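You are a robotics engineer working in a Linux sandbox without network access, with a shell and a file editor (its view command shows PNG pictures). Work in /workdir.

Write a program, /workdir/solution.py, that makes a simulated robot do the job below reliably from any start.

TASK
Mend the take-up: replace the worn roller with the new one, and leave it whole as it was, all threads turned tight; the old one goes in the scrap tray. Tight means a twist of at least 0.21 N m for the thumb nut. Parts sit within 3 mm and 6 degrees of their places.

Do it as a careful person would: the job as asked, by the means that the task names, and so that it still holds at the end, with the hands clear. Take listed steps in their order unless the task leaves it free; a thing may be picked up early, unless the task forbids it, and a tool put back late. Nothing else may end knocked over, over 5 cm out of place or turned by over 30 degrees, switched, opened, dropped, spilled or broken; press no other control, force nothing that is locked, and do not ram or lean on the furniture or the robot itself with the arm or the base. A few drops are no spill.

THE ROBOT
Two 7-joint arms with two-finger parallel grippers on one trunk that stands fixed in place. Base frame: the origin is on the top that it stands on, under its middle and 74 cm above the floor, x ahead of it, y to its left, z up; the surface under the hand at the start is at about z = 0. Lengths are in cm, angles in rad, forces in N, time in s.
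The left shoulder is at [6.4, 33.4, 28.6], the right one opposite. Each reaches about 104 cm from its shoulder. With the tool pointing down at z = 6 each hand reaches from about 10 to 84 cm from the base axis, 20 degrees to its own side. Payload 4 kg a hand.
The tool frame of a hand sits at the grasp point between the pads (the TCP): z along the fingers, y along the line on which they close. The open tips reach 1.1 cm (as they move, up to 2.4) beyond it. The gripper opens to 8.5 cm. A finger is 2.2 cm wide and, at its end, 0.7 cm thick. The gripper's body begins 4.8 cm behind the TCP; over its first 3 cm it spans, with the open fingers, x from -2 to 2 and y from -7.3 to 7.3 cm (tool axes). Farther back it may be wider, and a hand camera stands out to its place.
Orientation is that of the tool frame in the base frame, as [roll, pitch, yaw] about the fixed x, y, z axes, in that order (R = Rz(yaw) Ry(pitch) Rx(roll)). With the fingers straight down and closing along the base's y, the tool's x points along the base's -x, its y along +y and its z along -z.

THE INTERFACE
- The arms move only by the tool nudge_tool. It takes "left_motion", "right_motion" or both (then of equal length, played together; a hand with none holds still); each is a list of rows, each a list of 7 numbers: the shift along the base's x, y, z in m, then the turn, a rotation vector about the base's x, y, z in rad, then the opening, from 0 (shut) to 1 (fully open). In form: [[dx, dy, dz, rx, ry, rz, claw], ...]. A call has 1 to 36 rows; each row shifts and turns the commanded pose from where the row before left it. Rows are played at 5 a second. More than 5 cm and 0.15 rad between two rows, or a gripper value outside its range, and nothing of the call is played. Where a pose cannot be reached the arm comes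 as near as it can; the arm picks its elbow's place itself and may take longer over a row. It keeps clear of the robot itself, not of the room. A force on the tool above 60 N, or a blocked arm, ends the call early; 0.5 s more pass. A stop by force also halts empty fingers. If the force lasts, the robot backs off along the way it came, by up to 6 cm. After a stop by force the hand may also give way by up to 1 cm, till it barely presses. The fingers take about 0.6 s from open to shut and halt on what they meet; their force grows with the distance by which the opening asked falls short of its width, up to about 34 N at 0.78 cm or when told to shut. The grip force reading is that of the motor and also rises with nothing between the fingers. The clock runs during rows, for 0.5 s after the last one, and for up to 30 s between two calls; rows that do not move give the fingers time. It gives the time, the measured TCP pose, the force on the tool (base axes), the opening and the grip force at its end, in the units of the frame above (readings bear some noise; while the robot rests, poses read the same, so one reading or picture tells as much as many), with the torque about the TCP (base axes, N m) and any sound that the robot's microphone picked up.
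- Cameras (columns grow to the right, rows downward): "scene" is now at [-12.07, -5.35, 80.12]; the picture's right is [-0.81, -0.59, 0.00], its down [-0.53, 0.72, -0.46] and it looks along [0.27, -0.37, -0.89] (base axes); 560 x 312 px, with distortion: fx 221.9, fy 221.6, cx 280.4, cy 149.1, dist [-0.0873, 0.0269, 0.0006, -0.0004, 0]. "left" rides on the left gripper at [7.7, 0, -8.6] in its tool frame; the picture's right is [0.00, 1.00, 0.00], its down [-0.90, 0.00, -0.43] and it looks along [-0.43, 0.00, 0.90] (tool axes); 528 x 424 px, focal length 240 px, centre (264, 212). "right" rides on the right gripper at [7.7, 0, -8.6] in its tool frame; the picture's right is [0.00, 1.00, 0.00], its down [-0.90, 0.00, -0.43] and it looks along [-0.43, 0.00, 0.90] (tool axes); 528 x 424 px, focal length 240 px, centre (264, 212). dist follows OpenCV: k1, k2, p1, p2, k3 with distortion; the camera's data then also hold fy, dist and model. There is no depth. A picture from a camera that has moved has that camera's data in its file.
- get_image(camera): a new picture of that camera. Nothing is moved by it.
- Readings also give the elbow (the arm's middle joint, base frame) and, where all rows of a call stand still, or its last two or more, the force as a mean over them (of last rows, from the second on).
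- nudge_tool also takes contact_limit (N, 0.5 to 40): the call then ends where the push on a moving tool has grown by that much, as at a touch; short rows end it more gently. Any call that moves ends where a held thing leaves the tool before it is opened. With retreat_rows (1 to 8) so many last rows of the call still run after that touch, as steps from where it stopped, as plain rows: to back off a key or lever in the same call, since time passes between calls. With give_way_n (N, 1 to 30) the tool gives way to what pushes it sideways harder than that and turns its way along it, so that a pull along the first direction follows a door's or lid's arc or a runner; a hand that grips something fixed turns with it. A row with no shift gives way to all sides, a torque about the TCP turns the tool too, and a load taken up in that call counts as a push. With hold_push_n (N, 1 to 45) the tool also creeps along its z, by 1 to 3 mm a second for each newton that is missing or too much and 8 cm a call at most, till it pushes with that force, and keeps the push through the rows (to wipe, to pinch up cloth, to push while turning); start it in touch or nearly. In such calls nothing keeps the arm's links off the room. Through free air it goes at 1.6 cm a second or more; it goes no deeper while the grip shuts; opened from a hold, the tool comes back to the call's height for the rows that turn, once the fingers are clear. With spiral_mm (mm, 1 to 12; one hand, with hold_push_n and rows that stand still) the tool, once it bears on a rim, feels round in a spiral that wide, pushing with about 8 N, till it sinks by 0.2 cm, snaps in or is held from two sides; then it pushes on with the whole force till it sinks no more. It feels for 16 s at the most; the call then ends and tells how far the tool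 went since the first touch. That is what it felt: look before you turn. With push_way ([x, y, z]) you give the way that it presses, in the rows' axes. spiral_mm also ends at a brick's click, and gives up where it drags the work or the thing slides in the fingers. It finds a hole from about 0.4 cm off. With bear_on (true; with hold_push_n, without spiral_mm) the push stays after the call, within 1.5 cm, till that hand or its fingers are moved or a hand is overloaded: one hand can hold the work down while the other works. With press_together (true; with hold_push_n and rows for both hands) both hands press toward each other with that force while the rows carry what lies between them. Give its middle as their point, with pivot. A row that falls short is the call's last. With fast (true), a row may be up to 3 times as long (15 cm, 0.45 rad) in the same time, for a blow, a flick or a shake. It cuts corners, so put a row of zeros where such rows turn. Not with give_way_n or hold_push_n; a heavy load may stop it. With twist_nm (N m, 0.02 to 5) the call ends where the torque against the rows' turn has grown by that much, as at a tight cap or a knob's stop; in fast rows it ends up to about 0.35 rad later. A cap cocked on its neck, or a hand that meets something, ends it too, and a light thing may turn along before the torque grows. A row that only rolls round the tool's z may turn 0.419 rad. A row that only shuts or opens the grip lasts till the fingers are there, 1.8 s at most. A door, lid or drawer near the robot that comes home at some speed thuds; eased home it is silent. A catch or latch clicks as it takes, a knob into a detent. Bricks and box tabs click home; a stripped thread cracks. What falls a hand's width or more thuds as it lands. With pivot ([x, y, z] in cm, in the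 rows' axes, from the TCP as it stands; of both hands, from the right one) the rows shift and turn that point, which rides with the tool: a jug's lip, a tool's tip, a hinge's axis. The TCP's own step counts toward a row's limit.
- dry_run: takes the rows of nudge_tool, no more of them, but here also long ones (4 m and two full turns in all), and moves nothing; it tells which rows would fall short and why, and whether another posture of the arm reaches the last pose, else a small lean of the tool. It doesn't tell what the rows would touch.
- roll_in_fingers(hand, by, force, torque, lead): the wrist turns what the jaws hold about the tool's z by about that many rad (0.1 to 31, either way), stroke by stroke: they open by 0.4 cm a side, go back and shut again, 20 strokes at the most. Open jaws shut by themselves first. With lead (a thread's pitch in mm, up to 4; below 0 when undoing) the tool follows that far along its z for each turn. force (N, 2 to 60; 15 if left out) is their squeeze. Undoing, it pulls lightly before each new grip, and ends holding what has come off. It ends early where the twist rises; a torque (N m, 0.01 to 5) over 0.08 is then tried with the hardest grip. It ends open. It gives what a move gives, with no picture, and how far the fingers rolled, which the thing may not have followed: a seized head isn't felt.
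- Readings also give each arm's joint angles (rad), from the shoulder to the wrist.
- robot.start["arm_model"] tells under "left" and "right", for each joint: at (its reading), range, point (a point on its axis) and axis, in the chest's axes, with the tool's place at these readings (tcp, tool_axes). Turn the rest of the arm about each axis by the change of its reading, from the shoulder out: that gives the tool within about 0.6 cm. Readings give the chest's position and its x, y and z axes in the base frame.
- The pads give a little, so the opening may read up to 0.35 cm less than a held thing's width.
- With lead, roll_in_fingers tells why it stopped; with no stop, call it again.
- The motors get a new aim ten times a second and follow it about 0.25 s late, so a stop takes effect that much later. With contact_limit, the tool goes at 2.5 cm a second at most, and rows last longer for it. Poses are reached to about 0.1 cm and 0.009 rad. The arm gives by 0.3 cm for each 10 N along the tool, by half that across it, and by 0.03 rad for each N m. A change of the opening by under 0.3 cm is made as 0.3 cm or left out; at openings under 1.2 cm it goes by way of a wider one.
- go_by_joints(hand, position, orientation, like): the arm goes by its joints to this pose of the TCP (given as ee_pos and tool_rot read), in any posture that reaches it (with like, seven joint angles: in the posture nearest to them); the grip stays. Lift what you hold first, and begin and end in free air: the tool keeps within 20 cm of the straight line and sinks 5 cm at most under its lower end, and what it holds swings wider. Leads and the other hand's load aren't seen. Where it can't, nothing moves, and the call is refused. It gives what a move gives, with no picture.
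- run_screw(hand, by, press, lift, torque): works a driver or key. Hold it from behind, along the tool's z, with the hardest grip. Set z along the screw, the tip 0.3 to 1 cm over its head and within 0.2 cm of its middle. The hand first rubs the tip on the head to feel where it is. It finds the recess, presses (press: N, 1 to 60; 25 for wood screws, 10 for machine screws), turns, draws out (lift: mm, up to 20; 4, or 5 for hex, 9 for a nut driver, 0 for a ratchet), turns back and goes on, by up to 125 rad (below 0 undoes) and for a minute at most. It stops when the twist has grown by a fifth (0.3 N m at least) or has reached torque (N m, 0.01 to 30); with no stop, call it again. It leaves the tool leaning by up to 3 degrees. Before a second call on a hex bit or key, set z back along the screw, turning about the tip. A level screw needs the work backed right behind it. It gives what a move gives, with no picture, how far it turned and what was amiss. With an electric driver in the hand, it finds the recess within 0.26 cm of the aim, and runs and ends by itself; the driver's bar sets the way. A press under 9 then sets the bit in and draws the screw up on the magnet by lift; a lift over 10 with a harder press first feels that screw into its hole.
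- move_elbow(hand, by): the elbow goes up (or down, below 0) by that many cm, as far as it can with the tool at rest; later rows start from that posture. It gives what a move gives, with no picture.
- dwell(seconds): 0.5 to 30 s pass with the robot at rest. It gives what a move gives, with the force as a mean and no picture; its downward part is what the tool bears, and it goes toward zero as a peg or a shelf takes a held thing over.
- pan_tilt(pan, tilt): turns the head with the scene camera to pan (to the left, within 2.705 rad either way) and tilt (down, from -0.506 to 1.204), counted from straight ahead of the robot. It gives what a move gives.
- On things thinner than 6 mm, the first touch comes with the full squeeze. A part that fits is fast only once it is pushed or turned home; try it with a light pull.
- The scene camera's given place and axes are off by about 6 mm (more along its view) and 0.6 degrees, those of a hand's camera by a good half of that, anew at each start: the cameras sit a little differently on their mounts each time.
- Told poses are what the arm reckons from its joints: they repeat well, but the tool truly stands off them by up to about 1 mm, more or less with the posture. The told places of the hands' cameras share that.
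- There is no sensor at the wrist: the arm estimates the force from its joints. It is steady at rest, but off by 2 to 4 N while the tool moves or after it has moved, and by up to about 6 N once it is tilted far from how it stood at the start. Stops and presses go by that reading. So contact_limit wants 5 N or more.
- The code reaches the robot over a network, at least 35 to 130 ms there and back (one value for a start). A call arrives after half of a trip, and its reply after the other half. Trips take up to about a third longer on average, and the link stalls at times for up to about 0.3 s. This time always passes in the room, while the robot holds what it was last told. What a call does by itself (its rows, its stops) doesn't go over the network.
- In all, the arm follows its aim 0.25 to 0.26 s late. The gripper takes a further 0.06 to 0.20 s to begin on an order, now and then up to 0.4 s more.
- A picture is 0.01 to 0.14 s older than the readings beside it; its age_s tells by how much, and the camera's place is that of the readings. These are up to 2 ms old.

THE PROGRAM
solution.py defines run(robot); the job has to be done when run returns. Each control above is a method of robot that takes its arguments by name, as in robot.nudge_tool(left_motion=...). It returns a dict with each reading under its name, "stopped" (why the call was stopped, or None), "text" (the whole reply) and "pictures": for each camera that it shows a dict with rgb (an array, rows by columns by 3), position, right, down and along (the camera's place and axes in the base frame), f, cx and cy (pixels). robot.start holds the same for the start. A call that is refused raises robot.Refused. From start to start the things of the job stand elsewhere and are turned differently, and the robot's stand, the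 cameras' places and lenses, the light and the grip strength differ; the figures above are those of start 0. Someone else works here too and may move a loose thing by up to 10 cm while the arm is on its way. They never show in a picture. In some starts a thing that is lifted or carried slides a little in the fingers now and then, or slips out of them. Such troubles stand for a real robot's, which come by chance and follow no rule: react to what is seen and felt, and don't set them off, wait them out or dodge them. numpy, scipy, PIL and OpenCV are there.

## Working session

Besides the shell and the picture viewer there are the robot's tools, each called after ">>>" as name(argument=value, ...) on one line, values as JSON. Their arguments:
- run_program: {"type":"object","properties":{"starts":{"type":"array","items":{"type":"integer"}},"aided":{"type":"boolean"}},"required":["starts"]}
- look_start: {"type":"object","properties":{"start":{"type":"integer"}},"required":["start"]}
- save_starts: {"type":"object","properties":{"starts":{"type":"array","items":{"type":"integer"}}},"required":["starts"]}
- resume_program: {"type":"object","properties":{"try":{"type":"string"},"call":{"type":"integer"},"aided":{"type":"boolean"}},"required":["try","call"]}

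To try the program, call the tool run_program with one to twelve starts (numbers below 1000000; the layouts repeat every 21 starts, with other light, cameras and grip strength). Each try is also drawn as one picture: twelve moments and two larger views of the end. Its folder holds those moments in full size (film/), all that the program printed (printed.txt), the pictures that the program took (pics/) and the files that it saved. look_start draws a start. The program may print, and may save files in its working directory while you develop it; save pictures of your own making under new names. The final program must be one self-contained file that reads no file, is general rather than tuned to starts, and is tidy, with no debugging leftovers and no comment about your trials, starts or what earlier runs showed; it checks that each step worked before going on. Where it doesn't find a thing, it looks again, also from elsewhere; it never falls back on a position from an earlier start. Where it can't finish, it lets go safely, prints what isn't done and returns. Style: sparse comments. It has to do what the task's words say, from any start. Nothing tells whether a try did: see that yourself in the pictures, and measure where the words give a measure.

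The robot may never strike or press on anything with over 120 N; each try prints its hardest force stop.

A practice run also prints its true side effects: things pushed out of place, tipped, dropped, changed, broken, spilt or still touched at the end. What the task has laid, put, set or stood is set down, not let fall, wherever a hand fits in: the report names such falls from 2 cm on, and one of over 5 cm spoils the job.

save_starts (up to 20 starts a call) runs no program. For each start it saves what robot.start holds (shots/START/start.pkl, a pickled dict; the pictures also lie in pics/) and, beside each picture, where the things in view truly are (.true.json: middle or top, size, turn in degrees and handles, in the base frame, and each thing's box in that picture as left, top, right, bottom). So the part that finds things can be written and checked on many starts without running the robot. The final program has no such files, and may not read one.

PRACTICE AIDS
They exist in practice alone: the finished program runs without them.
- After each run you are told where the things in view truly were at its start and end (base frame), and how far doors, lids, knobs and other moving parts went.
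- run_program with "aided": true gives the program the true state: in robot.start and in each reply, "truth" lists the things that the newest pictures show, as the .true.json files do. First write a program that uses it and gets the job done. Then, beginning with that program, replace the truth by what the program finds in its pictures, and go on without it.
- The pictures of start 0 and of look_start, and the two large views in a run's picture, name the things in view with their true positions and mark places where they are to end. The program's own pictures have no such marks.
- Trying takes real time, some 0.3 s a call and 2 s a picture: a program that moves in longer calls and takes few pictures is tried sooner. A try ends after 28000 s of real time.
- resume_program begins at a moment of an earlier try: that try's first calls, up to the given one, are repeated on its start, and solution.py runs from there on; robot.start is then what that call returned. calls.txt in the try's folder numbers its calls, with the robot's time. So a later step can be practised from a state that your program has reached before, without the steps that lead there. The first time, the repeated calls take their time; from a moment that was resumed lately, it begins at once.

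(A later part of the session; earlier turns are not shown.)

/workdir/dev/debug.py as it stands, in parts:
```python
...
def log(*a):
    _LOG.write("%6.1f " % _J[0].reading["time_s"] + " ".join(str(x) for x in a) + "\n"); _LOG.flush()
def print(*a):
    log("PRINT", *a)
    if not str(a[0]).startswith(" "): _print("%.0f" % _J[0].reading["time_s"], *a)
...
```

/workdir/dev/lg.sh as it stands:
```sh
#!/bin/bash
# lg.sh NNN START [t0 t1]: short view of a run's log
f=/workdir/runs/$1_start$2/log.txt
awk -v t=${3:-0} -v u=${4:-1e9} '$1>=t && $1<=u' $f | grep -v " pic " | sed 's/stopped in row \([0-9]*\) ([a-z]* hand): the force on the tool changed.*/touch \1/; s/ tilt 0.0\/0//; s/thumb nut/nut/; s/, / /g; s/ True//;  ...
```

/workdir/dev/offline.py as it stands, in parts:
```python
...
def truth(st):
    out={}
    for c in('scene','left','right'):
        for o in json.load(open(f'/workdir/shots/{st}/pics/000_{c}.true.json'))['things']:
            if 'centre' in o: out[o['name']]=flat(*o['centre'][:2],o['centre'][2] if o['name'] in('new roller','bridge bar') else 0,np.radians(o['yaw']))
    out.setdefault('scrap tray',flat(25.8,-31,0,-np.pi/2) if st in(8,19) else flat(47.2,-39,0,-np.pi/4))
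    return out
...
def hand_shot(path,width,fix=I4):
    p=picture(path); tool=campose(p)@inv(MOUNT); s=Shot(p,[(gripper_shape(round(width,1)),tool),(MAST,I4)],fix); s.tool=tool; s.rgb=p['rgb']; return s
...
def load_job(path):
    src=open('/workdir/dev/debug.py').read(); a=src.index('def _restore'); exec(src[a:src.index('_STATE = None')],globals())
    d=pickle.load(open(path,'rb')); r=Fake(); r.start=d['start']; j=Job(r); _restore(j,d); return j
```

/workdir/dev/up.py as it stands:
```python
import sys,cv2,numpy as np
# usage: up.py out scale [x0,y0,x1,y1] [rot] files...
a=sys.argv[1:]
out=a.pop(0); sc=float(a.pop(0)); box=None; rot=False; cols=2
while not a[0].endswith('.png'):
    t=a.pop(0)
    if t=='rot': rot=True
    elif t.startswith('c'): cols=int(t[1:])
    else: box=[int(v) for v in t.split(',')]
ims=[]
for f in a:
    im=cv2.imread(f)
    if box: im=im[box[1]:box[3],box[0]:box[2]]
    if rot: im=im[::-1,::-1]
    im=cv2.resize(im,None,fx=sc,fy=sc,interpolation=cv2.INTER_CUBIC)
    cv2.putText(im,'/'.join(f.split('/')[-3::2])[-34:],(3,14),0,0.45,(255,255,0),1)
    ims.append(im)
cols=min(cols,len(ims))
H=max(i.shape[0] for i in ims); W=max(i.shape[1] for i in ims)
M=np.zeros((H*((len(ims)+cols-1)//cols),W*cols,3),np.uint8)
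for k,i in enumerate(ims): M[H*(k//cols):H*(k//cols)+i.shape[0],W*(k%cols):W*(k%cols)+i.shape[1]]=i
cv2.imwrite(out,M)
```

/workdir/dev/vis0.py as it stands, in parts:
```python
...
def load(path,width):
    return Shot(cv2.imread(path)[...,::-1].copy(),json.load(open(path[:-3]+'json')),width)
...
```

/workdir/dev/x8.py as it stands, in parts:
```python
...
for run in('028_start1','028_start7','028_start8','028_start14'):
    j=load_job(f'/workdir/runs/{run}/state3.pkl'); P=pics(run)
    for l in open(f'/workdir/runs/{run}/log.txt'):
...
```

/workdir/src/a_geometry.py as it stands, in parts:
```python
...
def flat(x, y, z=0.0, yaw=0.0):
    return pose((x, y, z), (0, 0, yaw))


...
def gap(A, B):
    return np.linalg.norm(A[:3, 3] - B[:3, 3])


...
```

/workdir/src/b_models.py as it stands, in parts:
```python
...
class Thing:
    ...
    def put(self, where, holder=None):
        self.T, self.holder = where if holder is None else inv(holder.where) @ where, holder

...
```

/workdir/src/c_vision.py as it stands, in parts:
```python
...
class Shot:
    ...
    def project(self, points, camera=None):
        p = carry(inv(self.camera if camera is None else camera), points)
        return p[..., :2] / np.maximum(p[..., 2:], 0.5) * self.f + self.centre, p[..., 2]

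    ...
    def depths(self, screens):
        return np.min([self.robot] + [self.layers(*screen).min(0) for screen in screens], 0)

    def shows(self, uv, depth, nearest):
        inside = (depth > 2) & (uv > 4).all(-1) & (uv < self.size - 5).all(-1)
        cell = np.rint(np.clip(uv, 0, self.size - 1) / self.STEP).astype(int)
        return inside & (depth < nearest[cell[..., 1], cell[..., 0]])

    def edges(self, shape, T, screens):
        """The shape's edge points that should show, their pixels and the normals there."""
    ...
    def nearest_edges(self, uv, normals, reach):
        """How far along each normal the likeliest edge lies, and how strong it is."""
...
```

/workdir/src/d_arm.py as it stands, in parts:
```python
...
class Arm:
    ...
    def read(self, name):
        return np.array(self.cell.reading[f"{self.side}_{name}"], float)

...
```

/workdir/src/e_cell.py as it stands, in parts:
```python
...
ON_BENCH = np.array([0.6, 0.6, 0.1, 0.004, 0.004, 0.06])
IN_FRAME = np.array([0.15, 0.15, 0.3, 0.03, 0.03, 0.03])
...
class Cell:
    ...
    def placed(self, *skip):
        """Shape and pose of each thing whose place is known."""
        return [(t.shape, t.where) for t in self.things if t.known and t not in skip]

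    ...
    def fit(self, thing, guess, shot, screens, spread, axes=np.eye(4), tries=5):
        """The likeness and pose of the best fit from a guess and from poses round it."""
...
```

View /workdir/runs/035_start56/film.png

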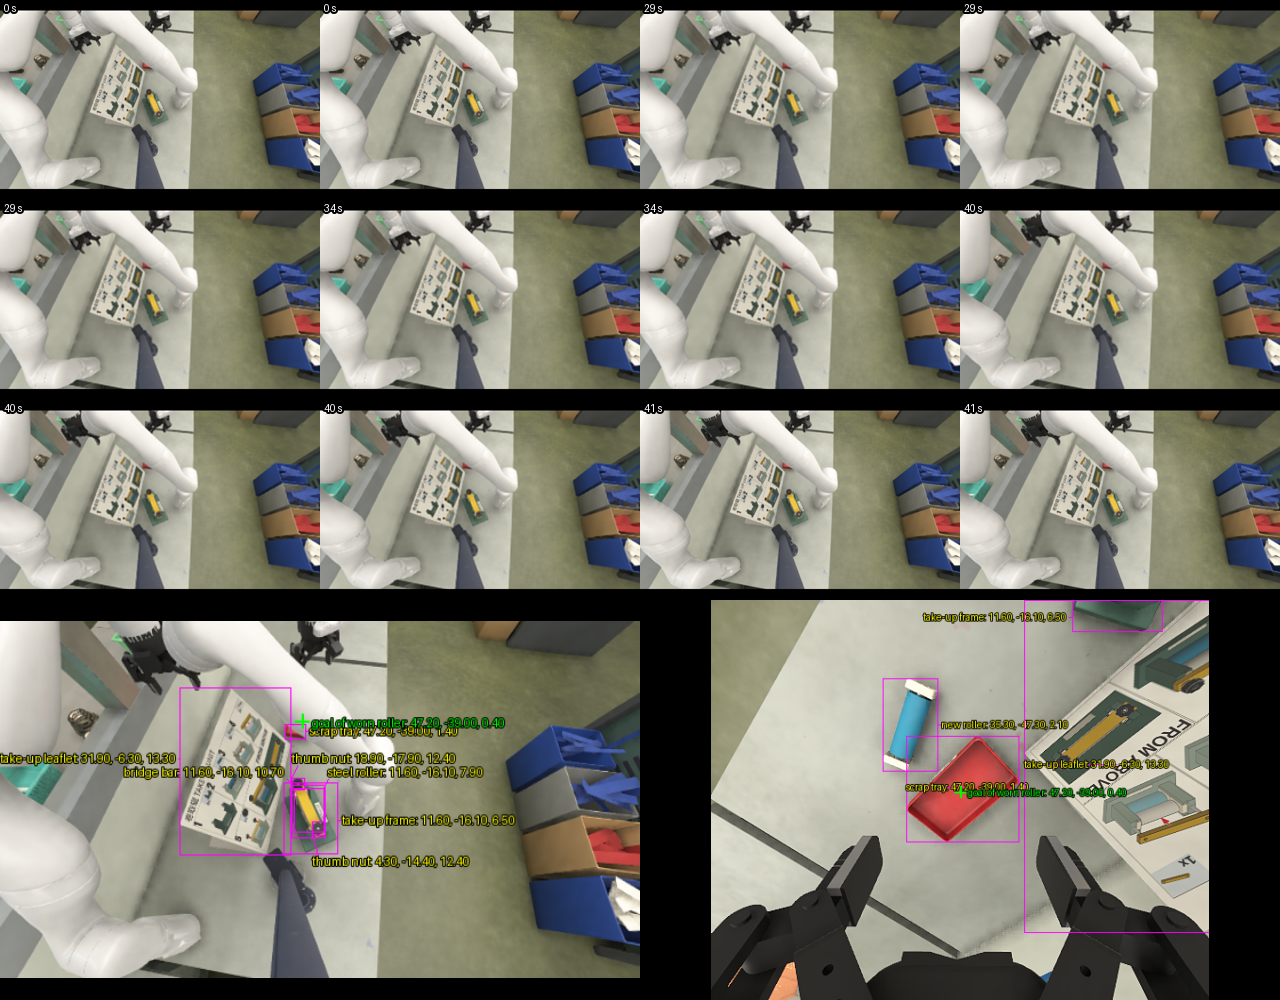

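```bash
cd /workdir; export OMP_NUM_THREADS=1; python - <<'E'
import pickle, numpy as np, glob, re
from scipy.spatial.transform import Rotation
for d in sorted(glob.glob('runs/03[2-5]_start*')):
    out=[]
    for k in range(12):
        try: r=pickle.load(open(f'{d}/state{k}.pkl','rb'))['reading']
        except Exception: continue
        row=[]
        for s,y in(('left',33.4),('right',-33.4)):
            R=Rotation.from_euler('xyz',r[s+'_tool_rot']).as_matrix(); w=np.array(r[s+'_ee_pos'])-31*R[:,2]-(6.4,y,28.6)
            row.append(r[s+'_joint angles'][0]-np.arctan2(w[1],w[0]))
        out.append(row)
    out=np.array(out); print(d[5:], 'L',out[:,0].round(1).tolist() if np.abs(out[:,0]).max()>1 else np.abs(out[:,0]).max().round(1),'R',out[:,1].round(1).tolist() if np.abs(out[:,1]).max()>1 else np.abs(out[:,1]).max().round(1))
E
grep -A2 -B3 " dry " runs/033_start39/log.txt | cut -c1-200 | head -30;  grep -A2 -B3 " dry " runs/033_start38/log.txt | cut -c1-200 | head -30
```

```text
032_start23 L [1.2, 2.3, 3.0, 3.5, 2.7, 2.7, 1.5, 3.5, 3.5, 3.5, 3.5] R 0.5
032_start24 L [1.6, 2.0, 2.8, 3.6, 3.1, 2.7, 1.6, 2.8, 2.6, 2.6, 3.6] R 0.6
032_start25 L [1.5, 2.5, 2.8, 3.6, 2.9, 2.7, 1.9, 3.2, 2.8, 2.8, 3.6] R 0.6
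032_start26 L [1.6, 2.5, 2.8, 3.4, 2.5, 2.1, 2.0, 3.2, 3.1, 3.1, 3.5] R [1.1, 0.3, 0.3, 0.3, 0.3, 0.3, -0.3, 0.3, 0.3, 0.3, 0.3]
032_start27 L [1.7, 2.5, 2.7, 2.8, 2.4, 2.6, 1.8, 2.8, 2.5, 2.7, 3.4] R 0.8
032_start28 L [1.5, 1.8, 2.7, 3.5, 2.6, 2.3, 2.1, 2.4, 3.3, 3.3, 3.6] R 0.5
032_start30 L [1.3, 2.0, 2.4, 3.5, 2.6, 2.8, 1.7, 2.2, 2.6, 2.7, 3.4] R 0.8
032_start31 L [1.5, 2.2, 3.3, 2.9, 3.0, 2.6, 2.1, 3.1, 3.1, 3.1, 3.5] R 0.5
032_start32 L [1.5, 2.0, 2.5, 3.6, 2.9, 2.4, 1.5, 2.0, 2.5, 2.9, 3.6] R 0.5
032_start33 L [1.5, 2.0, 2.8, 3.6, 2.6, 2.1, 1.7, 2.6, 2.6, 2.6, 3.6] R 0.7
032_start34 L [1.2, 1.9, 3.0, 3.3, 3.6, 2.5, 1.5, 1.9, 2.4, 2.4, 3.5] R 0.6
032_start35 L [1.2, 2.4, 3.5, 3.5, 2.7, 3.9, 1.7, 3.4, 3.5, 2.8, 3.7] R 0.5
033_start21 L [1.3, 1.3, 1.7, 2.3, 3.0, 2.7, 2.6, 2.0, 3.4, 3.4, 3.4, 3.8] R 0.7
033_start22 L [1.2, 1.2, 1.7, 2.7, 2.4, 2.7, 3.4, 1.8, 3.4, 2.9, 2.9, 3.9] R 0.5
033_start29 L [0.9, 0.9, 2.4, -0.1, -0.1, -0.1, -0.1, -0.1, 0.1, 0.1, 0.1, 0.1] R 0.7
033_start36 L [1.6, 1.6, 1.9, 2.7, 2.2, 2.4, 2.3, 1.9, 3.2, 2.8, 2.8, 3.6] R 0.5
033_start37 L [1.6, 1.6, 2.1, 2.8, 2.7, 3.5, 2.0, 1.9, 2.8, 3.2, 2.6, 3.5] R 0.6
033_start38 L [1.5, 1.5, 1.8, 2.3, 2.7, 2.5, 2.3, 2.0, 3.1, 3.0, 3.0, 3.9] R 0.7
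033_start39 L [1.2, 1.2, 1.6, 2.3, 2.8, 2.4, 2.4, 1.6, 2.7, 3.0, 2.7, 3.6] R 0.8
033_start40 L [-0.6, -0.6, 2.3, -1.5, -1.5, -1.5, -1.5, -1.5, -1.5, -1.5, -1.5, -1.5] R 0.9
033_start41 L [1.5, 1.5, 1.6, 2.7, 2.5, 2.6, 2.3, 1.5, 2.9, 3.1, 2.6, 3.7] R 0.7
033_start44 L [1.5, 1.5, 1.7, 2.6, 2.5, 2.8, 2.7, 3.0] R 1.0
034_start38 L [3.9] R 0.0
035_start44 L [1.5, 1.5, 1.6, 2.9, 2.5, 1.9, 2.5, 1.8, 3.2, 3.2, 3.2, 3.3] R 0.8
035_start45 L [1.4, 1.4, 1.7, 2.4, 2.8, 2.4, 2.5, 1.8] R 0.6
035_start46 L [1.5, 1.5, 1.9, 2.5, 2.2, 2.8, 2.5, 1.9, 3.1, 2.7, 3.0, 3.6] R 0.5
035_start47 L [1.5, 1.5, 1.9, 2.6, 2.3, 2.5, 2.2, 2.0, 3.2, 3.2, 3.1, 3.5] R 0.6
035_start48 L [1.6, 1.6, 1.9, 2.7, 2.2, 2.6, 2.8, 2.0, 3.2, 3.3, 3.1, 3.7] R [1.2, 1.2, -0.1, 0.2, 0.2, 0.2, 0.2, -0.3, 0.1, 0.1, 0.1, 0.1]
035_start49 L [1.3, 1.3, 1.8, 2.7, 3.0, 2.7, 2.8, 2.0, 2.5, 3.1, 3.5, 3.7] R 0.6
035_start51 L [1.4, 1.4, 2.0, 2.6, 2.2, 2.9, 2.5, 2.1, 3.1, 2.6, 2.7, 3.5] R 0.6
035_start52 L [1.4, 1.4, 1.9, 2.3, 3.5, 2.9, 2.4, 1.9, 3.1, 3.0, 3.1, 3.3] R 0.9
035_start53 L [1.3, 1.3, 1.7, 2.4, 2.4, 2.5, 3.0, 1.7, 2.6, 2.7, 2.7, 3.4] R 0.5
035_start54 L [1.5, 1.5, 1.9, 2.5, 2.6, 2.4, 2.9, 1.9, 2.9, 2.7, 2.7, 3.5] R 0.5
035_start55 L [1.4, 1.4, 1.9, 2.9, 2.7, 3.0, 2.7, 2.0, 3.0, 2.5, 3.0, 3.6] R 0.5
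035_start56 L [1.3, 1.3] R [-2.1, -2.1]
  73.6  track new roller True L0.90 at [25.5, -37.7, 2.1] err [0.09, -0.2, 0.01] yaw 0.1 tilt 0.0/0 
  73.6 calibrated True right [0.11, 0.05, -0.21] [0.06, 0.05, -0.06] at [47.3, -39.1, -0.0] err [0.13, -0.06, -0.0] yaw 0.4 tilt 0.0/0
  73.6 STEP 2 take off the first thumb nut call 36
  92.9 dry hort: row 4, 5, 6 (row 4: the arm would meet the other arm; short by 6.9 cm and 0.0 rad; another posture of the arm re
  92.9 dry hort: row 4, 5, 6 (row 4: the arm would meet the other arm; short by 6.9 cm and 0.0 rad; another posture of the arm re
  92.9 dry hort: row 4, 5, 6 (row 4: the arm would meet the other arm; short by 6.9 cm and 0.0 rad; another posture of the arm re
  92.9 dry hort: row 4, 5, 6 (row 4: the arm would meet the other arm; short by 6.9 cm and 0.0 rad; another posture of the arm re
  92.9 dry hort: row 4, 5, 6 (row 4: the arm would meet the other arm; short by 6.9 cm and 0.0 rad; another posture of the arm re
  92.9 dry hort: row 4, 5, 6 (row 4: the arm would meet the other arm; short by 6.9 cm and 0.0 rad; another posture of the arm re
  92.9  go left False [19.0, -24.0, 22.0] off 38.19 elbow [20.0, 15.0, 64.0]
  92.9 TROUBLE call 45 the left arm cannot get at the first thumb nut
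 651.5 pic 305 right
 651.5  track new roller True L0.88 at [20.1, 4.0, 2.1] err [0.08, -0.13, 0.01] yaw 0.0 tilt 0.0/0 
 651.5 PLAN call 305 new roller left tilt 0.0 to [9.1, -16.9, 3.7] take-up 
 651.5 dry short: row 8 (row 8: joint 1 at its end (1 is at the shoulder); short by 6.5 cm and 0.052 rad; another posture of the 
 651.5 dry short: row 6 (row 6: joint 1 at its end (1 is at the shoulder); short by 6.3 cm and 0.332 rad; another posture of the 
 664.3 pic 314 left
 664.3  track new roller True L0.87 at [20.1, 3.8, 2.1] err [0.06, -0.26, 0.01] yaw 0.4 tilt 0.0/0 
```

```bash
cd /workdir; dev/lg.sh 035 55 385 700 | cut -c1-200 | head -120
```

```text
 386.7  track bridge bar L0.91 at [12.0 14.0 0.6] err [0.1 0.01 0.0] yaw 0.0 
 386.7 STEP 5 take out the steel roller call 160
 386.7 PLAN call 160 steel roller left tilt 0.0 to [24.0 -34.0 2.1] None 
 393.2  track take-up L0.83 at [12.9 -15.1 -0.0] err [0.07 0.11 -0.0] yaw 0.3 
 393.2  track steel roller L0.54 at [12.9 -15.1 7.9] err [0.07 0.11 0.0] yaw 0.3 rel [0.0 0.0 7.9]
 398.0  track take-up L0.79 at [12.9 -15.1 -0.0] err [0.06 0.08 -0.0] yaw 0.3 
 398.0  track steel roller L0.66 at [12.9 -15.1 7.9] err [0.06 0.08 0.0] yaw 0.3 rel [0.0 0.0 7.9]
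 408.7  lift 3.76 36.2
 416.7  track steel roller L0.81 at [24.1 -33.9 4.6] err [0.06 0.13 -0.04] yaw 0.5 tilt 0.4/0 rel [-0.05 0.08 1.35]
 418.3 call 178 touch 10
 421.4  lower [0.03 -0.08 -0.02] [-1.2 -0.5 -2.7]
 425.5  track steel roller False L0.42 at [24.0 -34.1 2.1] err [0.03 0.12 -0.01] yaw -0.0 tilt 0.3/0 
 425.5 TROUBLE call 182 the steel roller did not stay where it was put
 425.5 PRINT Trying again: the steel roller did not stay where it was put.
 427.3  track steel roller L0.69 at [24.0 -34.1 2.1] err [0.01 0.1 0.01] yaw -0.2 
 427.3 STEP 6 put the worn roller in the scrap tray call 184
 427.3 PLAN call 184 worn roller left tilt 0.0 to [36.0 -26.0 2.1] None 
 437.8  track take-up L0.84 at [12.9 -15.1 -0.0] err [0.1 0.09 -0.0] yaw 0.3 
 437.8  track worn roller L0.84 at [12.9 -15.1 3.7] err [0.1 0.09 0.0] yaw 0.3 rel [0.0 0.0 3.7]
 444.2  track take-up L0.74 at [12.9 -15.1 -0.0] err [0.09 0.06 -0.0] yaw 0.3 
 444.2  track worn roller L0.79 at [12.9 -15.1 3.7] err [0.09 0.06 0.0] yaw 0.3 rel [0.0 0.0 3.7]
 456.6  lift 3.8 35.9
 462.6  track worn roller L0.78 at [36.1 -26.0 4.6] err [0.07 0.04 0.03] yaw 0.2 tilt 0.6/0 rel [-0.07 -0.02 1.68]
 465.1 call 202 touch 10
 467.9  lower [0.02 -0.03 -0.01] [0.2 1.0 -0.4]
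 471.9  track worn roller L0.83 at [36.1 -26.0 2.1] err [0.06 0.08 0.01] yaw 0.0 
 471.9 PLAN call 206 worn roller right tilt 0.0 to [47.3 -38.9 2.5] scrap tray 
 482.2  track worn roller L0.88 at [36.0 -26.0 2.1] err [0.01 0.11 0.01] yaw 0.1 
 486.2  track worn roller L0.87 at [36.0 -26.0 2.1] err [0.01 0.13 0.01] yaw 0.1 
 494.1  lift 3.76 35.9
 499.0  track worn roller L0.78 at [47.3 -38.9 7.0] err [-0.01 0.15 -0.15] yaw 0.0 tilt 0.3/0 rel [0.01 -0.06 1.39]
 499.0  track scrap tray L0.97 at [47.3 -38.9 -0.0] err [0.06 0.05 -0.0] yaw 0.2 
 502.3 call 226 touch 10
 505.0  lower [0.03 0.01 -0.15] [-0.2 2.4 -0.4]
 509.4  track scrap tray L0.97 at [47.3 -38.9 -0.0] err [0.06 0.08 -0.0] yaw 0.1 
 509.4  track worn roller L0.89 at [47.3 -38.9 2.4] err [0.02 0.16 -0.14] yaw 0.4 tilt 0.1/0 rel [-0.05 -0.03 2.36]
 509.4 STEP 7 put in the new roller call 230
 509.4 PLAN call 230 new roller left tilt 12.0 to [12.9 -15.1 3.7] take-up 
 518.7  track new roller L0.82 at [20.8 -42.5 2.1] err [0.11 0.1 0.01] yaw 0.4 
 523.8  track new roller L0.85 at [20.8 -42.5 2.1] err [0.1 0.09 0.01] yaw 0.4 
 531.3  lift 3.72 35.8
 537.5  track new roller L0.84 at [12.8 -15.0 16.5] err [0.13 0.05 0.02] yaw 0.3 tilt 0.2/0 rel [0.02 -0.06 1.68]
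 537.5  track take-up L0.84 at [12.9 -15.1 -0.0] err [0.06 0.07 -0.0] yaw 0.3 
 541.2  track new roller L0.79 at [12.9 -15.1 12.7] err [0.07 0.06 -0.05] yaw 0.2 tilt 0.7/0 rel [0.02 -0.05 1.71]
 541.2  track take-up L0.84 at [12.9 -15.1 -0.0] err [0.07 0.05 -0.0] yaw 0.3 
 541.2 call 253 touch 31
 549.2  lower [0.01 -0.04 0.02] [-1.4 0.7 -1.3]
 554.2  track take-up L0.81 at [12.9 -15.1 -0.0] err [0.08 0.06 -0.0] yaw 0.3 
 554.2  track new roller L0.90 at [12.9 -15.1 3.7] err [0.08 0.06 -0.0] yaw 0.3 rel [-0.0 -0.0 3.7]
 554.2 STEP 8 put in the steel roller call 257
 554.2 PLAN call 257 steel roller left tilt 0.0 to [12.9 -15.1 7.9] take-up 
 564.1  track steel roller False L0.36 at [24.0 -34.1 2.1] err [0.01 0.1 0.01] yaw -0.2 
 565.5 TROUBLE call 263 the steel roller is not where it was
 565.5 PRINT Trying again: the steel roller is not where it was.
 566.7  track steel roller False L0.35 at [24.0 -34.1 2.1] err [0.01 0.1 0.01] yaw -0.2 
 566.7  traces ['0.42 [19.0 -25.0 7.0] 0.0' '0.39 [11.0 -18.0 2.0] 1.0' '0.32 [16.0 -23.0 7.0] 1.0']
 576.7  traces ['0.33 [18.0 -20.0 17.0] 0.7' '0.32 [18.0 -20.0 15.0] 1.0' '0.31 [18.0 -20.0 15.0] 1.0']
 585.1  traces ['0.36 [13.0 -15.0 10.0] 1.0' '0.31 [13.0 -14.0 13.0] 0.9' '0.31 [13.0 -15.0 10.0] 0.9']
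 594.5  traces ['0.82 [24.0 -34.0 2.0] 1.0' '0.82 [24.0 -34.0 2.0] 1.0' '0.82 [24.0 -34.0 2.0] 1.0']
 604.3  traces ['0.69 [24.0 -34.0 2.0] 1.0' '0.69 [24.0 -34.0 2.0] 1.0' '0.69 [24.0 -34.0 2.0] 1.0']
 604.3  HUNT steel roller at [24.0 -34.1 2.1] err [0.04 0.07 0.01] yaw 0.3  
 604.3 PLAN call 281 steel roller left tilt 0.0 to [12.9 -15.1 7.9] take-up 
 614.1  track steel roller False L0.42 at [24.0 -34.1 2.1] err [0.04 0.07 0.01] yaw 0.3 
 615.6 TROUBLE call 287 the steel roller is not where it was
 615.6 PRINT Trying again: the steel roller is not where it was.
 616.7  track steel roller False L0.44 at [24.0 -34.1 2.1] err [0.04 0.07 0.01] yaw 0.3 
 616.7  traces ['0.44 [24.0 -34.0 2.0] 1.0' '0.44 [24.0 -34.0 2.0] 1.0' '0.33 [24.0 -34.0 2.0] 1.0']
 628.8  traces ['0.65 [24.0 -34.0 2.0] 1.0' '0.65 [24.0 -34.0 2.0] 1.0' '0.65 [24.0 -34.0 2.0] 1.0']
 636.0  traces ['0.58 [24.0 -34.0 2.0] 1.0' '0.58 [24.0 -34.0 2.0] 1.0' '0.58 [24.0 -34.0 2.0] 1.0']
 643.7  traces ['0.56 [24.0 -34.0 2.0] 1.0' '0.56 [24.0 -34.0 2.0] 1.0' '0.56 [24.0 -34.0 2.0] 1.0']
 651.1  traces ['0.50 [24.0 -34.0 2.0] 1.0' '0.50 [24.0 -34.0 2.0] 1.0' '0.50 [24.0 -34.0 2.0] 1.0']
 657.9  traces ['0.53 [24.0 -34.0 2.0] 1.0' '0.53 [24.0 -34.0 2.0] 1.0' '0.53 [24.0 -34.0 2.0] 1.0']
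 668.1  traces ['0.47 [36.0 -12.0 10.0] 1.0' '0.44 [36.0 -12.0 10.0] 0.9' '0.44 [37.0 -12.0 10.0] 0.9']
 677.1  traces ['0.40 [44.0 -19.0 7.0] 1.0' '0.37 [44.0 -19.0 7.0] 1.0' '0.37 [44.0 -18.0 12.0] 0.9']
 685.3  traces ['0.63 [24.0 -34.0 2.0] 1.0' '0.63 [24.0 -34.0 2.0] 1.0' '0.46 [24.0 -34.0 2.0] 1.0']
 695.8  traces ['0.55 [24.0 -34.0 2.0] 1.0' '0.55 [24.0 -34.0 2.0] 1.0' '0.55 [24.0 -34.0 2.0] 1.0']
```

```bash
cd /workdir; export OMP_NUM_THREADS=1; cat dev/pic.py; python - <<'E'
import pickle, numpy as np, glob, re
from scipy.spatial.transform import Rotation
s=pickle.load(open('shots/0/start.pkl','rb'))
print(s['arm_model']['left']['axis'], s['arm_model']['right']['axis'])
for d in sorted(glob.glob('runs/03[2-5]_start*')):
    out=[]
    for k in range(12):
        try: r=pickle.load(open(f'{d}/state{k}.pkl','rb'))['reading']
        except Exception: continue
        row=[]
        for s,y in(('left',33.4),('right',-33.4)):
            R=Rotation.from_euler('xyz',r[s+'_tool_rot']).as_matrix(); w=np.array(r[s+'_ee_pos'])-31*R[:,2]-(6.4,y,28.6)
            row.append(r[s+'_joint angles'][0]*-np.sign(y)-np.arctan2(w[1],w[0]))
        out.append(row)
    out=np.array(out)
    if np.abs(out).max()>1: print(d[5:], 'L',out[:,0].round(1).tolist() if np.abs(out[:,0]).max()>1 else np.abs(out[:,0]).max().round(1),'R',out[:,1].round(1).tolist() if np.abs(out[:,1]).max()>1 else np.abs(out[:,1]).max().round(1))
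E
python dev/pic.py 035_start55 393.2 425.5 564.1 594.5
```

```text
import sys,glob,os,subprocess
# pic.py run t...: montage of the pictures taken at these times
run=sys.argv[1]
f=sorted(glob.glob(f'/workdir/runs/{run}/pics/*.png'),key=lambda p:int(os.path.basename(p).split('_')[0]))
L=[l.split() for l in open(f'/workdir/runs/{run}/log.txt') if ' pic ' in l]; f=f[len(f)-len(L):]
sel=[min(zip(f,L),key=lambda x:abs(float(x[1][0])-float(t)))[0] if t[0].isdigit() else f'/workdir/runs/{run}/pics/000_{t}.png' for t in sys.argv[2:]]
subprocess.run(['python3','/workdir/dev/up.py','/tmp/m.png','1','c3']+sel)
[[0.0, 0.0, -1.0], [0.6714, 0.7411, 0.0], [0.3806, -0.3448, 0.858], [0.6308, 0.7753, 0.0317], [0.7635, -0.6275, 0.1527], [0.6348, 0.7726, 0.0007], [0.001, 0.0002, -1.0]] [[0.0, 0.0, 1.0], [-0.4362, 0.8999, 0.0], [-0.1985, -0.0962, -0.9754], [0.5679, 0.7998, -0.1945], [-0.8104, 0.5846, 0.038], [0.585, 0.811, -0.0016], [-0.0003, 0.0021, 1.0]]
032_start26 L 0.6 R [1.1, 0.3, 0.3, 0.3, 0.3, 0.3, -0.3, 0.3, 0.3, 0.3, 0.3]
035_start48 L 0.6 R [1.2, 1.2, -0.1, 0.2, 0.2, 0.2, 0.2, -0.3, 0.1, 0.1, 0.1, 0.1]
035_start56 L 0.0 R [-2.1, -2.1]
```

View /tmp/m.png

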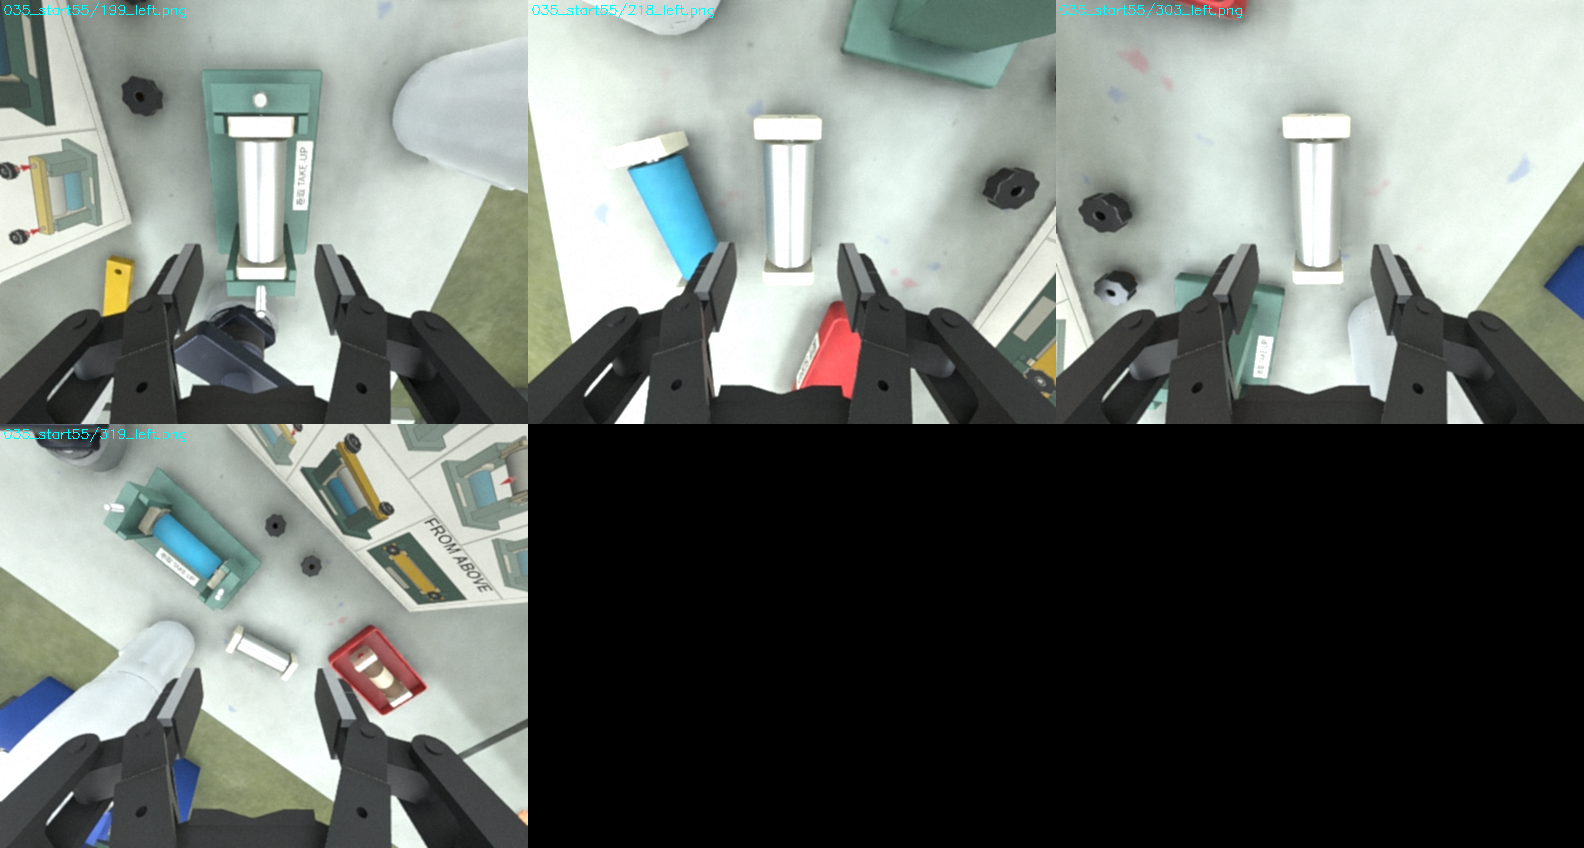

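```bash
cd /workdir; dev/lg.sh 035 55 700 1300 | cut -c1-170 | grep -v "traces\|twist" | head -60; cat dev/t_hand.py; head -c 1500 runs/035_start55/truth.jsonl
```

```text
 793.8  HUNT steel roller at [24.0 -34.1 2.1] err [-0.02 0.11 0.01] yaw 0.2  
 793.8 PLAN call 371 steel roller left tilt 0.0 to [12.9 -15.1 7.9] take-up 
 807.4  track steel roller False L0.40 at [24.0 -34.1 2.1] err [-0.02 0.11 0.01] yaw 0.2 
 808.7 TROUBLE call 379 the steel roller is not where it was
 808.7 PRINT Trying again: the steel roller is not where it was.
 809.9  track steel roller False L0.44 at [24.0 -34.1 2.1] err [-0.02 0.11 0.01] yaw 0.2 
1067.6  HUNT steel roller at [24.0 -34.1 2.1] err [-0.01 0.13 0.01] yaw -0.0  
1067.6 PLAN call 491 steel roller left tilt 0.0 to [12.9 -15.1 7.9] take-up 
1080.6  track steel roller False L0.45 at [24.0 -34.1 2.1] err [-0.01 0.13 0.01] yaw -0.0 
1082.1 TROUBLE call 499 the steel roller is not where it was
1082.1 PRINT Trying again: the steel roller is not where it was.
1083.2  track steel roller False L0.47 at [24.0 -34.1 2.1] err [-0.01 0.13 0.01] yaw -0.0 
exec(open('/workdir/dev/offline.py').read())
import re
def held_cases(run,word='nut'):
    f=sorted(glob.glob(f'/workdir/runs/{run}/pics/*.png'),key=lambda p:int(os.path.basename(p).split('_')[0]))
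    lines=open(f'/workdir/runs/{run}/log.txt').read().split('\n'); L=[i for i,l in enumerate(lines) if ' pic ' in l]; f=f[len(f)-len(L):]
    TR=[json.loads(l) for l in open(f'/workdir/runs/{run}/truth.jsonl')]
    for k,p,t in zip(L,f,TR):
        l=lines[k+1]
        m=re.search(r'track (.*) (True|False) L([\d.]+) at \[(.*?)\] err \[(.*?)\].*rel \[(.*?)\]',l)
        if m and word in m[1] and 3<t['widths']['right' in p]<3.3+(word!='nut'):
            at=np.array(eval(m[4])); o=min([o for o in t['truth'] if 'centre' in o and o['name'] in m[1]],key=lambda o:np.linalg.norm(at-o['centre']))
            yield lines[k].split()[0],p,t,m[1],float(m[3]),o,np.array(eval(m[5]))
if __name__=='__main__':
    run='032_start23'
    for tm,p,t,name,L,o,err in held_cases(run):
        if tm not in('941.9','944.5','961.6','967.6'): continue
        j=load_job(f'/workdir/runs/{run}/state10.pkl'); part=next(x for x in j.parts if x.name==name); side='right' in p
        s=hand_shot(p,t['widths'][side],j.arms[side].camera_fix)
        print(tm,L,err,o['yaw'],o.get('tilt'))
        for a in range(0,45,5):
            G=flat(*o['centre'],np.radians(a)); 
            T=refine(part.shape,G,[s],j.placed(part),IN_HAND,axes=s.tool)[0]
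            print('  ',a,'%.2f'%s.likeness(part.shape,T,j.placed(part)),(T[:3,3]-o['centre']).round(2),np.degrees(np.arccos(T[2,2])).round(1))
        if tm=='941.9':
            G=flat(*o['centre'],np.radians(o['yaw'])); T=refine(part.shape,G,[s],j.placed(part),IN_HAND,axes=s.tool)[0]
            cv2.imwrite('/tmp/m.png',np.hstack([overlay(s,[(part.shape,X)],6)[1250:1950,1250:1950] for X in (G,T)]))
{"t": null, "truth": [{"name": "take-up frame", "centre": [12.8, -15.2, 6.5], "size": [20.0, 11.0, 12.9], "yaw": -42.0, "tilt": 0, "foot_top_z": [0.0, 12.9]}, {"name": "new roller", "centre": [20.7, -42.6, 2.1], "size": [13.1, 4.2, 4.2], "yaw": -18.0, "tilt": 0, "foot_top_z": [0.0, 4.2]}, {"name": "steel roller", "centre": [12.8, -15.2, 7.9], "size": [13.1, 4.2, 4.2], "yaw": -42.0, "tilt": 0, "foot_top_z": [5.8, 10.0]}, {"name": "bridge bar", "centre": [12.8, -15.2, 10.7], "size": [18.0, 3.0, 1.2], "yaw": -42.0, "tilt": 0, "foot_top_z": [10.1, 11.3]}, {"name": "thumb nut", "centre": [7.2, -10.2, 12.4], "size": [3.2, 3.2, 2.2], "yaw": -42.0, "tilt": 0, "foot_top_z": [11.3, 13.5]}, {"name": "thumb nut", "centre": [18.4, -20.2, 12.4], "size": [3.2, 3.2, 2.2], "yaw": -42.0, "tilt": 0, "foot_top_z": [11.3, 13.5]}, {"name": "worn roller", "centre": [12.8, -15.2, 3.7], "size": [13.1, 4.2, 4.2], "yaw": -42.0, "tilt": 0, "foot_top_z": [1.6, 5.8]}, {"name": "scrap tray", "top": [47.2, -39.0, 0.4], "size": [17.6, 9.6], "yaw": -45.0}, {"name": "take-up leaflet", "centre": [41.0, -5.4, 13.3], "size": [42.0, 19.3, 26.5], "yaw": -40.0, "tilt": 0, "foot_top_z": [0.0, 26.5]}], "widths": [8.52, 8.52]}
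{"t": null, "truth": [{"name": "take-up frame", "centre": [12.8, -15.2, 6.5], "size": [20.0, 11.0, 12.9], "yaw": -42.0, "tilt": 0, "foot_top_z": [0.0, 12.9]}, {"name": "new roller", "centre": [20.7, -42.6, 2.1], "size": [13.1, 4.2, 4.2], "yaw": -18.0, "tilt": 0, "foot_top_z": [0.0, 4.2]}, {"name"
```

```bash
cd /workdir; dev/lg.sh 035 55 1300 1800 | cut -c1-170 | grep -B4 -A28 -m1 "HUNT steel roller at \[12" ; cat runs/035_start55/printed.txt | cut -c1-200 | tail -20
```

```text
1448.2  traces ['0.53 [24.0 -34.0 2.0] 1.0' '0.53 [24.0 -34.0 2.0] 1.0' '0.53 [24.0 -34.0 2.0] 1.0']
1455.3  traces ['0.46 [12.0 -15.0 8.0] 1.0' '0.39 [13.0 -16.0 7.0] 0.7' '0.37 [11.0 -15.0 11.0] 1.0']
1464.0  traces ['0.69 [24.0 -34.0 2.0] 1.0' '0.69 [24.0 -34.0 2.0] 1.0' '0.69 [24.0 -34.0 2.0] 1.0']
1473.0  traces ['0.34 [48.0 -39.0 7.0] 1.0' '0.34 [48.0 -39.0 6.0] 0.9' '0.33 [47.0 -39.0 7.0] 1.0']
1480.7  HUNT steel roller at [12.9 -15.1 7.9] err [-11.12 19.06 5.8] yaw -11.7  take-up
1480.7 STEP 9 put in the bridge bar call 664
1480.7 PLAN call 664 bridge bar left tilt 12.0 to [12.9 -15.1 10.7] take-up 
1495.4  track bridge bar L0.94 at [12.0 14.0 0.6] err [0.09 0.02 0.0] yaw 0.0 
1499.6  track bridge bar L0.94 at [12.0 14.0 0.6] err [0.11 0.02 0.0] yaw 0.0 
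1507.2  lift 3.0 36.2
1516.2  track bridge bar L0.90 at [13.0 -15.1 15.1] err [0.1 0.12 0.09] yaw 0.5 tilt 0.5/0 rel [-0.03 0.1 2.3]
1516.2  track take-up L0.86 at [12.9 -15.1 -0.0] err [0.12 0.06 -0.0] yaw 0.2 
1519.0  track bridge bar L0.90 at [12.9 -15.1 14.1] err [0.05 0.11 0.06] yaw 0.0 tilt 0.3/0 rel [-0.01 0.1 2.29]
1519.0  track take-up L0.79 at [12.9 -15.1 -0.0] err [0.1 0.08 -0.0] yaw 0.2 
1523.6 call 689 touch 18
1527.9  lower [-0.01 -0.06 0.09] [-0.2 -0.3 0.3]
1531.8  track take-up L0.74 at [12.9 -15.1 -0.0] err [0.12 0.05 -0.0] yaw 0.3 
1531.8  track bridge bar L0.88 at [12.9 -15.1 10.7] err [0.12 0.15 -0.0] yaw 0.3 rel [0.0 0.0 10.7]
1531.8 STEP 10 screw the second nut on tight call 693
1531.8 PLAN call 693 second nut left tilt 0.0 to [7.3 -10.2 13.3] take-up 
1545.1  track second nut L0.89 at [32.1 -18.0 1.1] err [0.05 0.11 0.0] yaw -0.8 
1549.3  track second nut L0.86 at [32.1 -18.0 1.1] err [0.08 0.11 0.0] yaw -0.8 
1556.5  lift 3.2 35.7
1568.2  track second nut L0.84 at [7.6 -10.2 15.3] err [0.21 -0.04 -0.19] yaw -0.6 tilt 3.0/0 rel [-0.32 0.07 1.97]
1568.2  track take-up L0.77 at [13.0 -15.2 -0.0] err [0.19 -0.0 -0.0] yaw 0.3 
1571.2  track second nut L0.83 at [7.4 -10.2 14.5] err [0.2 -0.02 -0.21] yaw -0.6 tilt 0.7/3 rel [-0.31 0.05 2.01]
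1571.2  track take-up L0.78 at [13.0 -15.2 -0.0] err [0.16 0.0 -0.0] yaw 0.3 
1578.3 call 721 touch 12
1581.5  lower [0.05 0.02 -0.44] [1.0 -0.3 2.3]
1585.6  track take-up L0.74 at [13.0 -15.2 -0.0] err [0.17 0.0 -0.0] yaw 0.2 
1585.6  track second nut L0.75 at [7.4 -10.2 13.3] err [0.18 0.0 0.2] yaw 0.2 rel [7.5 -0.0 13.3 -0.0 -0.0 1.57]
1596.8  track take-up L0.73 at [12.9 -15.1 -0.0] err [0.14 0.06 -0.0] yaw 0.0 
1596.8  track second nut L0.89 at [7.4 -10.1 13.3] err [0.17 0.08 0.2] yaw 0.0 rel [7.5 -0.0 13.3 -0.0 -0.0 1.57]
426 Trying again: the steel roller did not stay where it was put.
566 Trying again: the steel roller is not where it was.
616 Trying again: the steel roller is not where it was.
809 Trying again: the steel roller is not where it was.
1082 Trying again: the steel roller is not where it was.
1368 Trying again: the steel roller is not where it was.
1916 The take-up is mended.
```

```bash
cd /workdir; cat > dev/t_like.py <<'E'
# likeness of parts where they truly are (pos) and at their seats where they are not (neg)
exec(open('/workdir/dev/offline.py').read())
def pictures(run):
    f=sorted(glob.glob(f'{run}/pics/*.png'),key=lambda p:int(os.path.basename(p).split('_')[0]))
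    L=[l.split() for l in open(f'{run}/log.txt') if ' pic ' in l]; f=f[len(f)-len(L):]
    TR=[json.loads(l) for l in open(f'{run}/truth.jsonl')]
    return [(float(l[0]),p,t) for l,p,t in zip(L,f,TR) if 'scene' not in p]
def staged(run):
    j=load_job(f'{run}/state3.pkl'); known={}
    for tm,p,t in pictures(run):
        nuts=[o for o in t['truth'] if o['name']=='thumb nut' and 'centre' in o]
        seen={}
        for o in t['truth']:
            part=next((x for x in j.parts if x.name==o['name']),None)
            if part and 'centre' in o: seen[part]=o
        for n,o in zip(j.nuts,nuts): seen[n]=o
        for part in j.parts:
            if part in seen:
                o=seen[part]; part.put(flat(*o['centre'],np.radians(o['yaw'])))
            else: part.T=None; part.holder=None
        side=int('right' in p)
        yield j,tm,p,seen,(lambda p=p,t=t,side=side: hand_shot(p,t['widths'][side],j.arms[side].camera_fix))
def parts_of(shot,shape,T,screens):
    _, uv, normals = shot.edges(shape, T, screens)
    if len(uv) < min(0.1 * len(shape.rows), 60): return None
    offset, strength = shot.nearest_edges(uv, normals, 2)
    outline = (np.exp(-0.5 * offset ** 2) * np.minimum(strength / 0.25, 1)).mean()
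    layers = shot.layers(shape, T)
    seen = shot.shows(shot.grid, layers.min(0), shot.depths(screens))
    return outline,len(uv),shape.colours[layers.argmin(0)[seen]],shot.grid[seen]
if __name__=='__main__':
  for run in sys.argv[1:]:
    out=[]
    if not os.path.exists(f'{run}/state3.pkl'): continue
    for j,tm,p,seen,get in staged(run):
        if tm<60: continue
        shot=get()
        for part in j.parts:
            o=seen.get(part)
            if o and o.get('tilt',0)<=2 and gap(shot.camera,part.T)<45 and abs(o['centre'][2]-part.rest[2,3])<0.05 and (gap(shot.tool,part.T)<12 or part is j.steel):
                l,T=j.fit(part,part.T,shot,j.placed(part),ON_BENCH/3,tries=2); r=parts_of(shot,part.shape,T,j.placed(part))
                if r: out.append(('bench',part.name,p,tm,gap(shot.camera,T),l,*r))
            home=j.frame.T@part.seat
            if gap(shot.camera,home)>50 or shot.project(home[None,:3,3])[1][0]<3: continue
            there=[x for x in j.parts if x.T is not None and gap(x.T,home)<1.2 and (x is part or (x in j.nuts and part in j.nuts))]
            if part is j.worn or part is j.new:
                if not there and any(x.T is not None and gap(x.T,home)<1.2 for x in (j.new,j.worn)): continue
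            scr=j.placed(part,*there)
            l,T=j.fit(part,home,shot,scr,IN_FRAME,j.frame.T,tries=2 if there else 3); r=parts_of(shot,part.shape,T,scr)
            if r and gap(T,home)<(1.2 if there else 0.6) and T[2,2]>np.cos(0.1): out.append(('home' if there else 'neg',part.name,p,tm,gap(shot.camera,T),l,*r))
    pickle.dump(out,open(f'/tmp/like_{os.path.basename(run)}.pkl','wb'))
E
export OMP_NUM_THREADS=1 OPENBLAS_NUM_THREADS=1; time python dev/t_like.py runs/035_start55; python dev/pic.py 035_start55 1480.7 1455.3
```

```text
real	2m32.728s
user	2m30.580s
sys	0m0.392s
```

View /tmp/m.png

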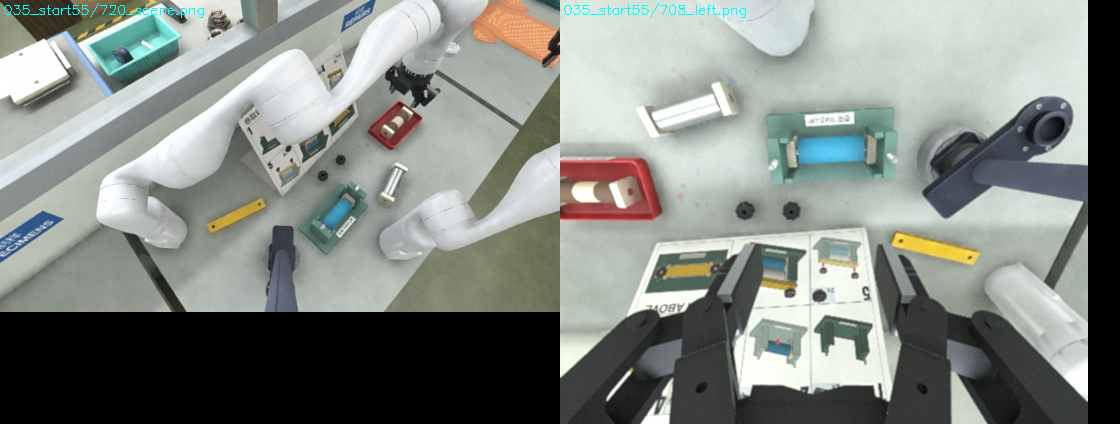

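```bash
cd /workdir; export OMP_NUM_THREADS=1 OPENBLAS_NUM_THREADS=1; rm -rf /tmp/src_bak3; cp -r src /tmp/src_bak3; (nohup python dev/t_like.py $(ls -d runs/035_start* | grep -v start55) runs/033_start2* > /tmp/l1.txt 2>&1 &) ; (nohup python dev/t_like.py runs/032_start* runs/033_start3* runs/033_start4[01] > /tmp/l2.txt 2>&1 &) ; sleep 5; grep " twist\| yaw L" runs/035_start46/log.txt | cut -c1-150; cat dev/ed.py; cat dev/build.sh dev/resume.sh
```

```text
 807.0  twist 0.02 38.0 -74.0 0.28
 832.0  twist 0.09 37.0 -158.0 0.02
 837.0  twist -0.33 37.0 -60.0 0.0
 839.8  yaw L0.81 -14 z 12.4 [(16.0, 12.4)]
 843.3  twist 0.48 38.0 -158.0 0.0
 847.6  yaw L0.77 14 z 12.43 [(-3.0, 12.4)]
 851.9  twist 0.49 38.0 -158.0 0.0
 856.0  yaw L0.78 14 z 12.46 [(-3.0, 12.4)]
 860.2  twist 0.63 38.0 -158.0 0.0
 864.1  yaw L0.79 9 z 12.47 [(-4.0, 12.4)]
1018.7  twist -0.25 38.0 -119.0 0.0
1022.2  yaw L0.83 -7 z 12.37 [(111.0, 12.4)]
1025.5  twist 0.46 38.0 -158.0 0.0
1029.6  yaw L0.77 16 z 12.41 [(89.0, 12.4)]
1034.0  twist 0.35 38.0 -158.0 0.0
1038.3  yaw L0.78 15 z 12.41 [(89.0, 12.4)]
1042.7  twist 0.22 38.0 -158.0 0.0
1046.6  yaw L0.78 15 z 12.39 [(88.0, 12.4)]
def sub(p,a,b,n=1):
    p='/workdir/'+p; s=open(p).read(); assert s.count(a)>=1,(p,a); assert n is None or s.count(a)==n,(p,a,s.count(a)); open(p,'w').write(s.replace(a,b))
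def between(p,a,b,new):
    p='/workdir/'+p; s=open(p).read(); i=s.index(a); k=s.index(b,i); open(p,'w').write(s[:i]+new+s[k:])
A,B,C,D,E,F='src/a_geometry.py','src/b_models.py','src/c_vision.py','src/d_arm.py','src/e_cell.py','src/f_job.py'
G='dev/debug.py'
#!/bin/bash
cd /workdir; cat src/[a-f]_*.py "$@" > solution.py; python3 -m py_compile solution.py && rm -rf __pycache__
#!/bin/bash
# resume.sh runs/NNN_startS step [extra files]: build a debug solution that goes on from that step
cd /workdir; R=$1; K=$2; shift; shift
python3 - <<P
import base64,zlib,pickle
b=open('$R/state$K.pkl','rb').read()
open('/tmp/state.py','w').write('import base64 as _b, zlib as _z\n_STATE = _pickle.loads(_z.decompress(_b.b64decode(%r)))\n'%base64.b64encode(zlib.compress(b)))
print('resume at call',pickle.loads(b)['n'])
P
dev/build.sh dev/debug.py /tmp/state.py "$@"
```

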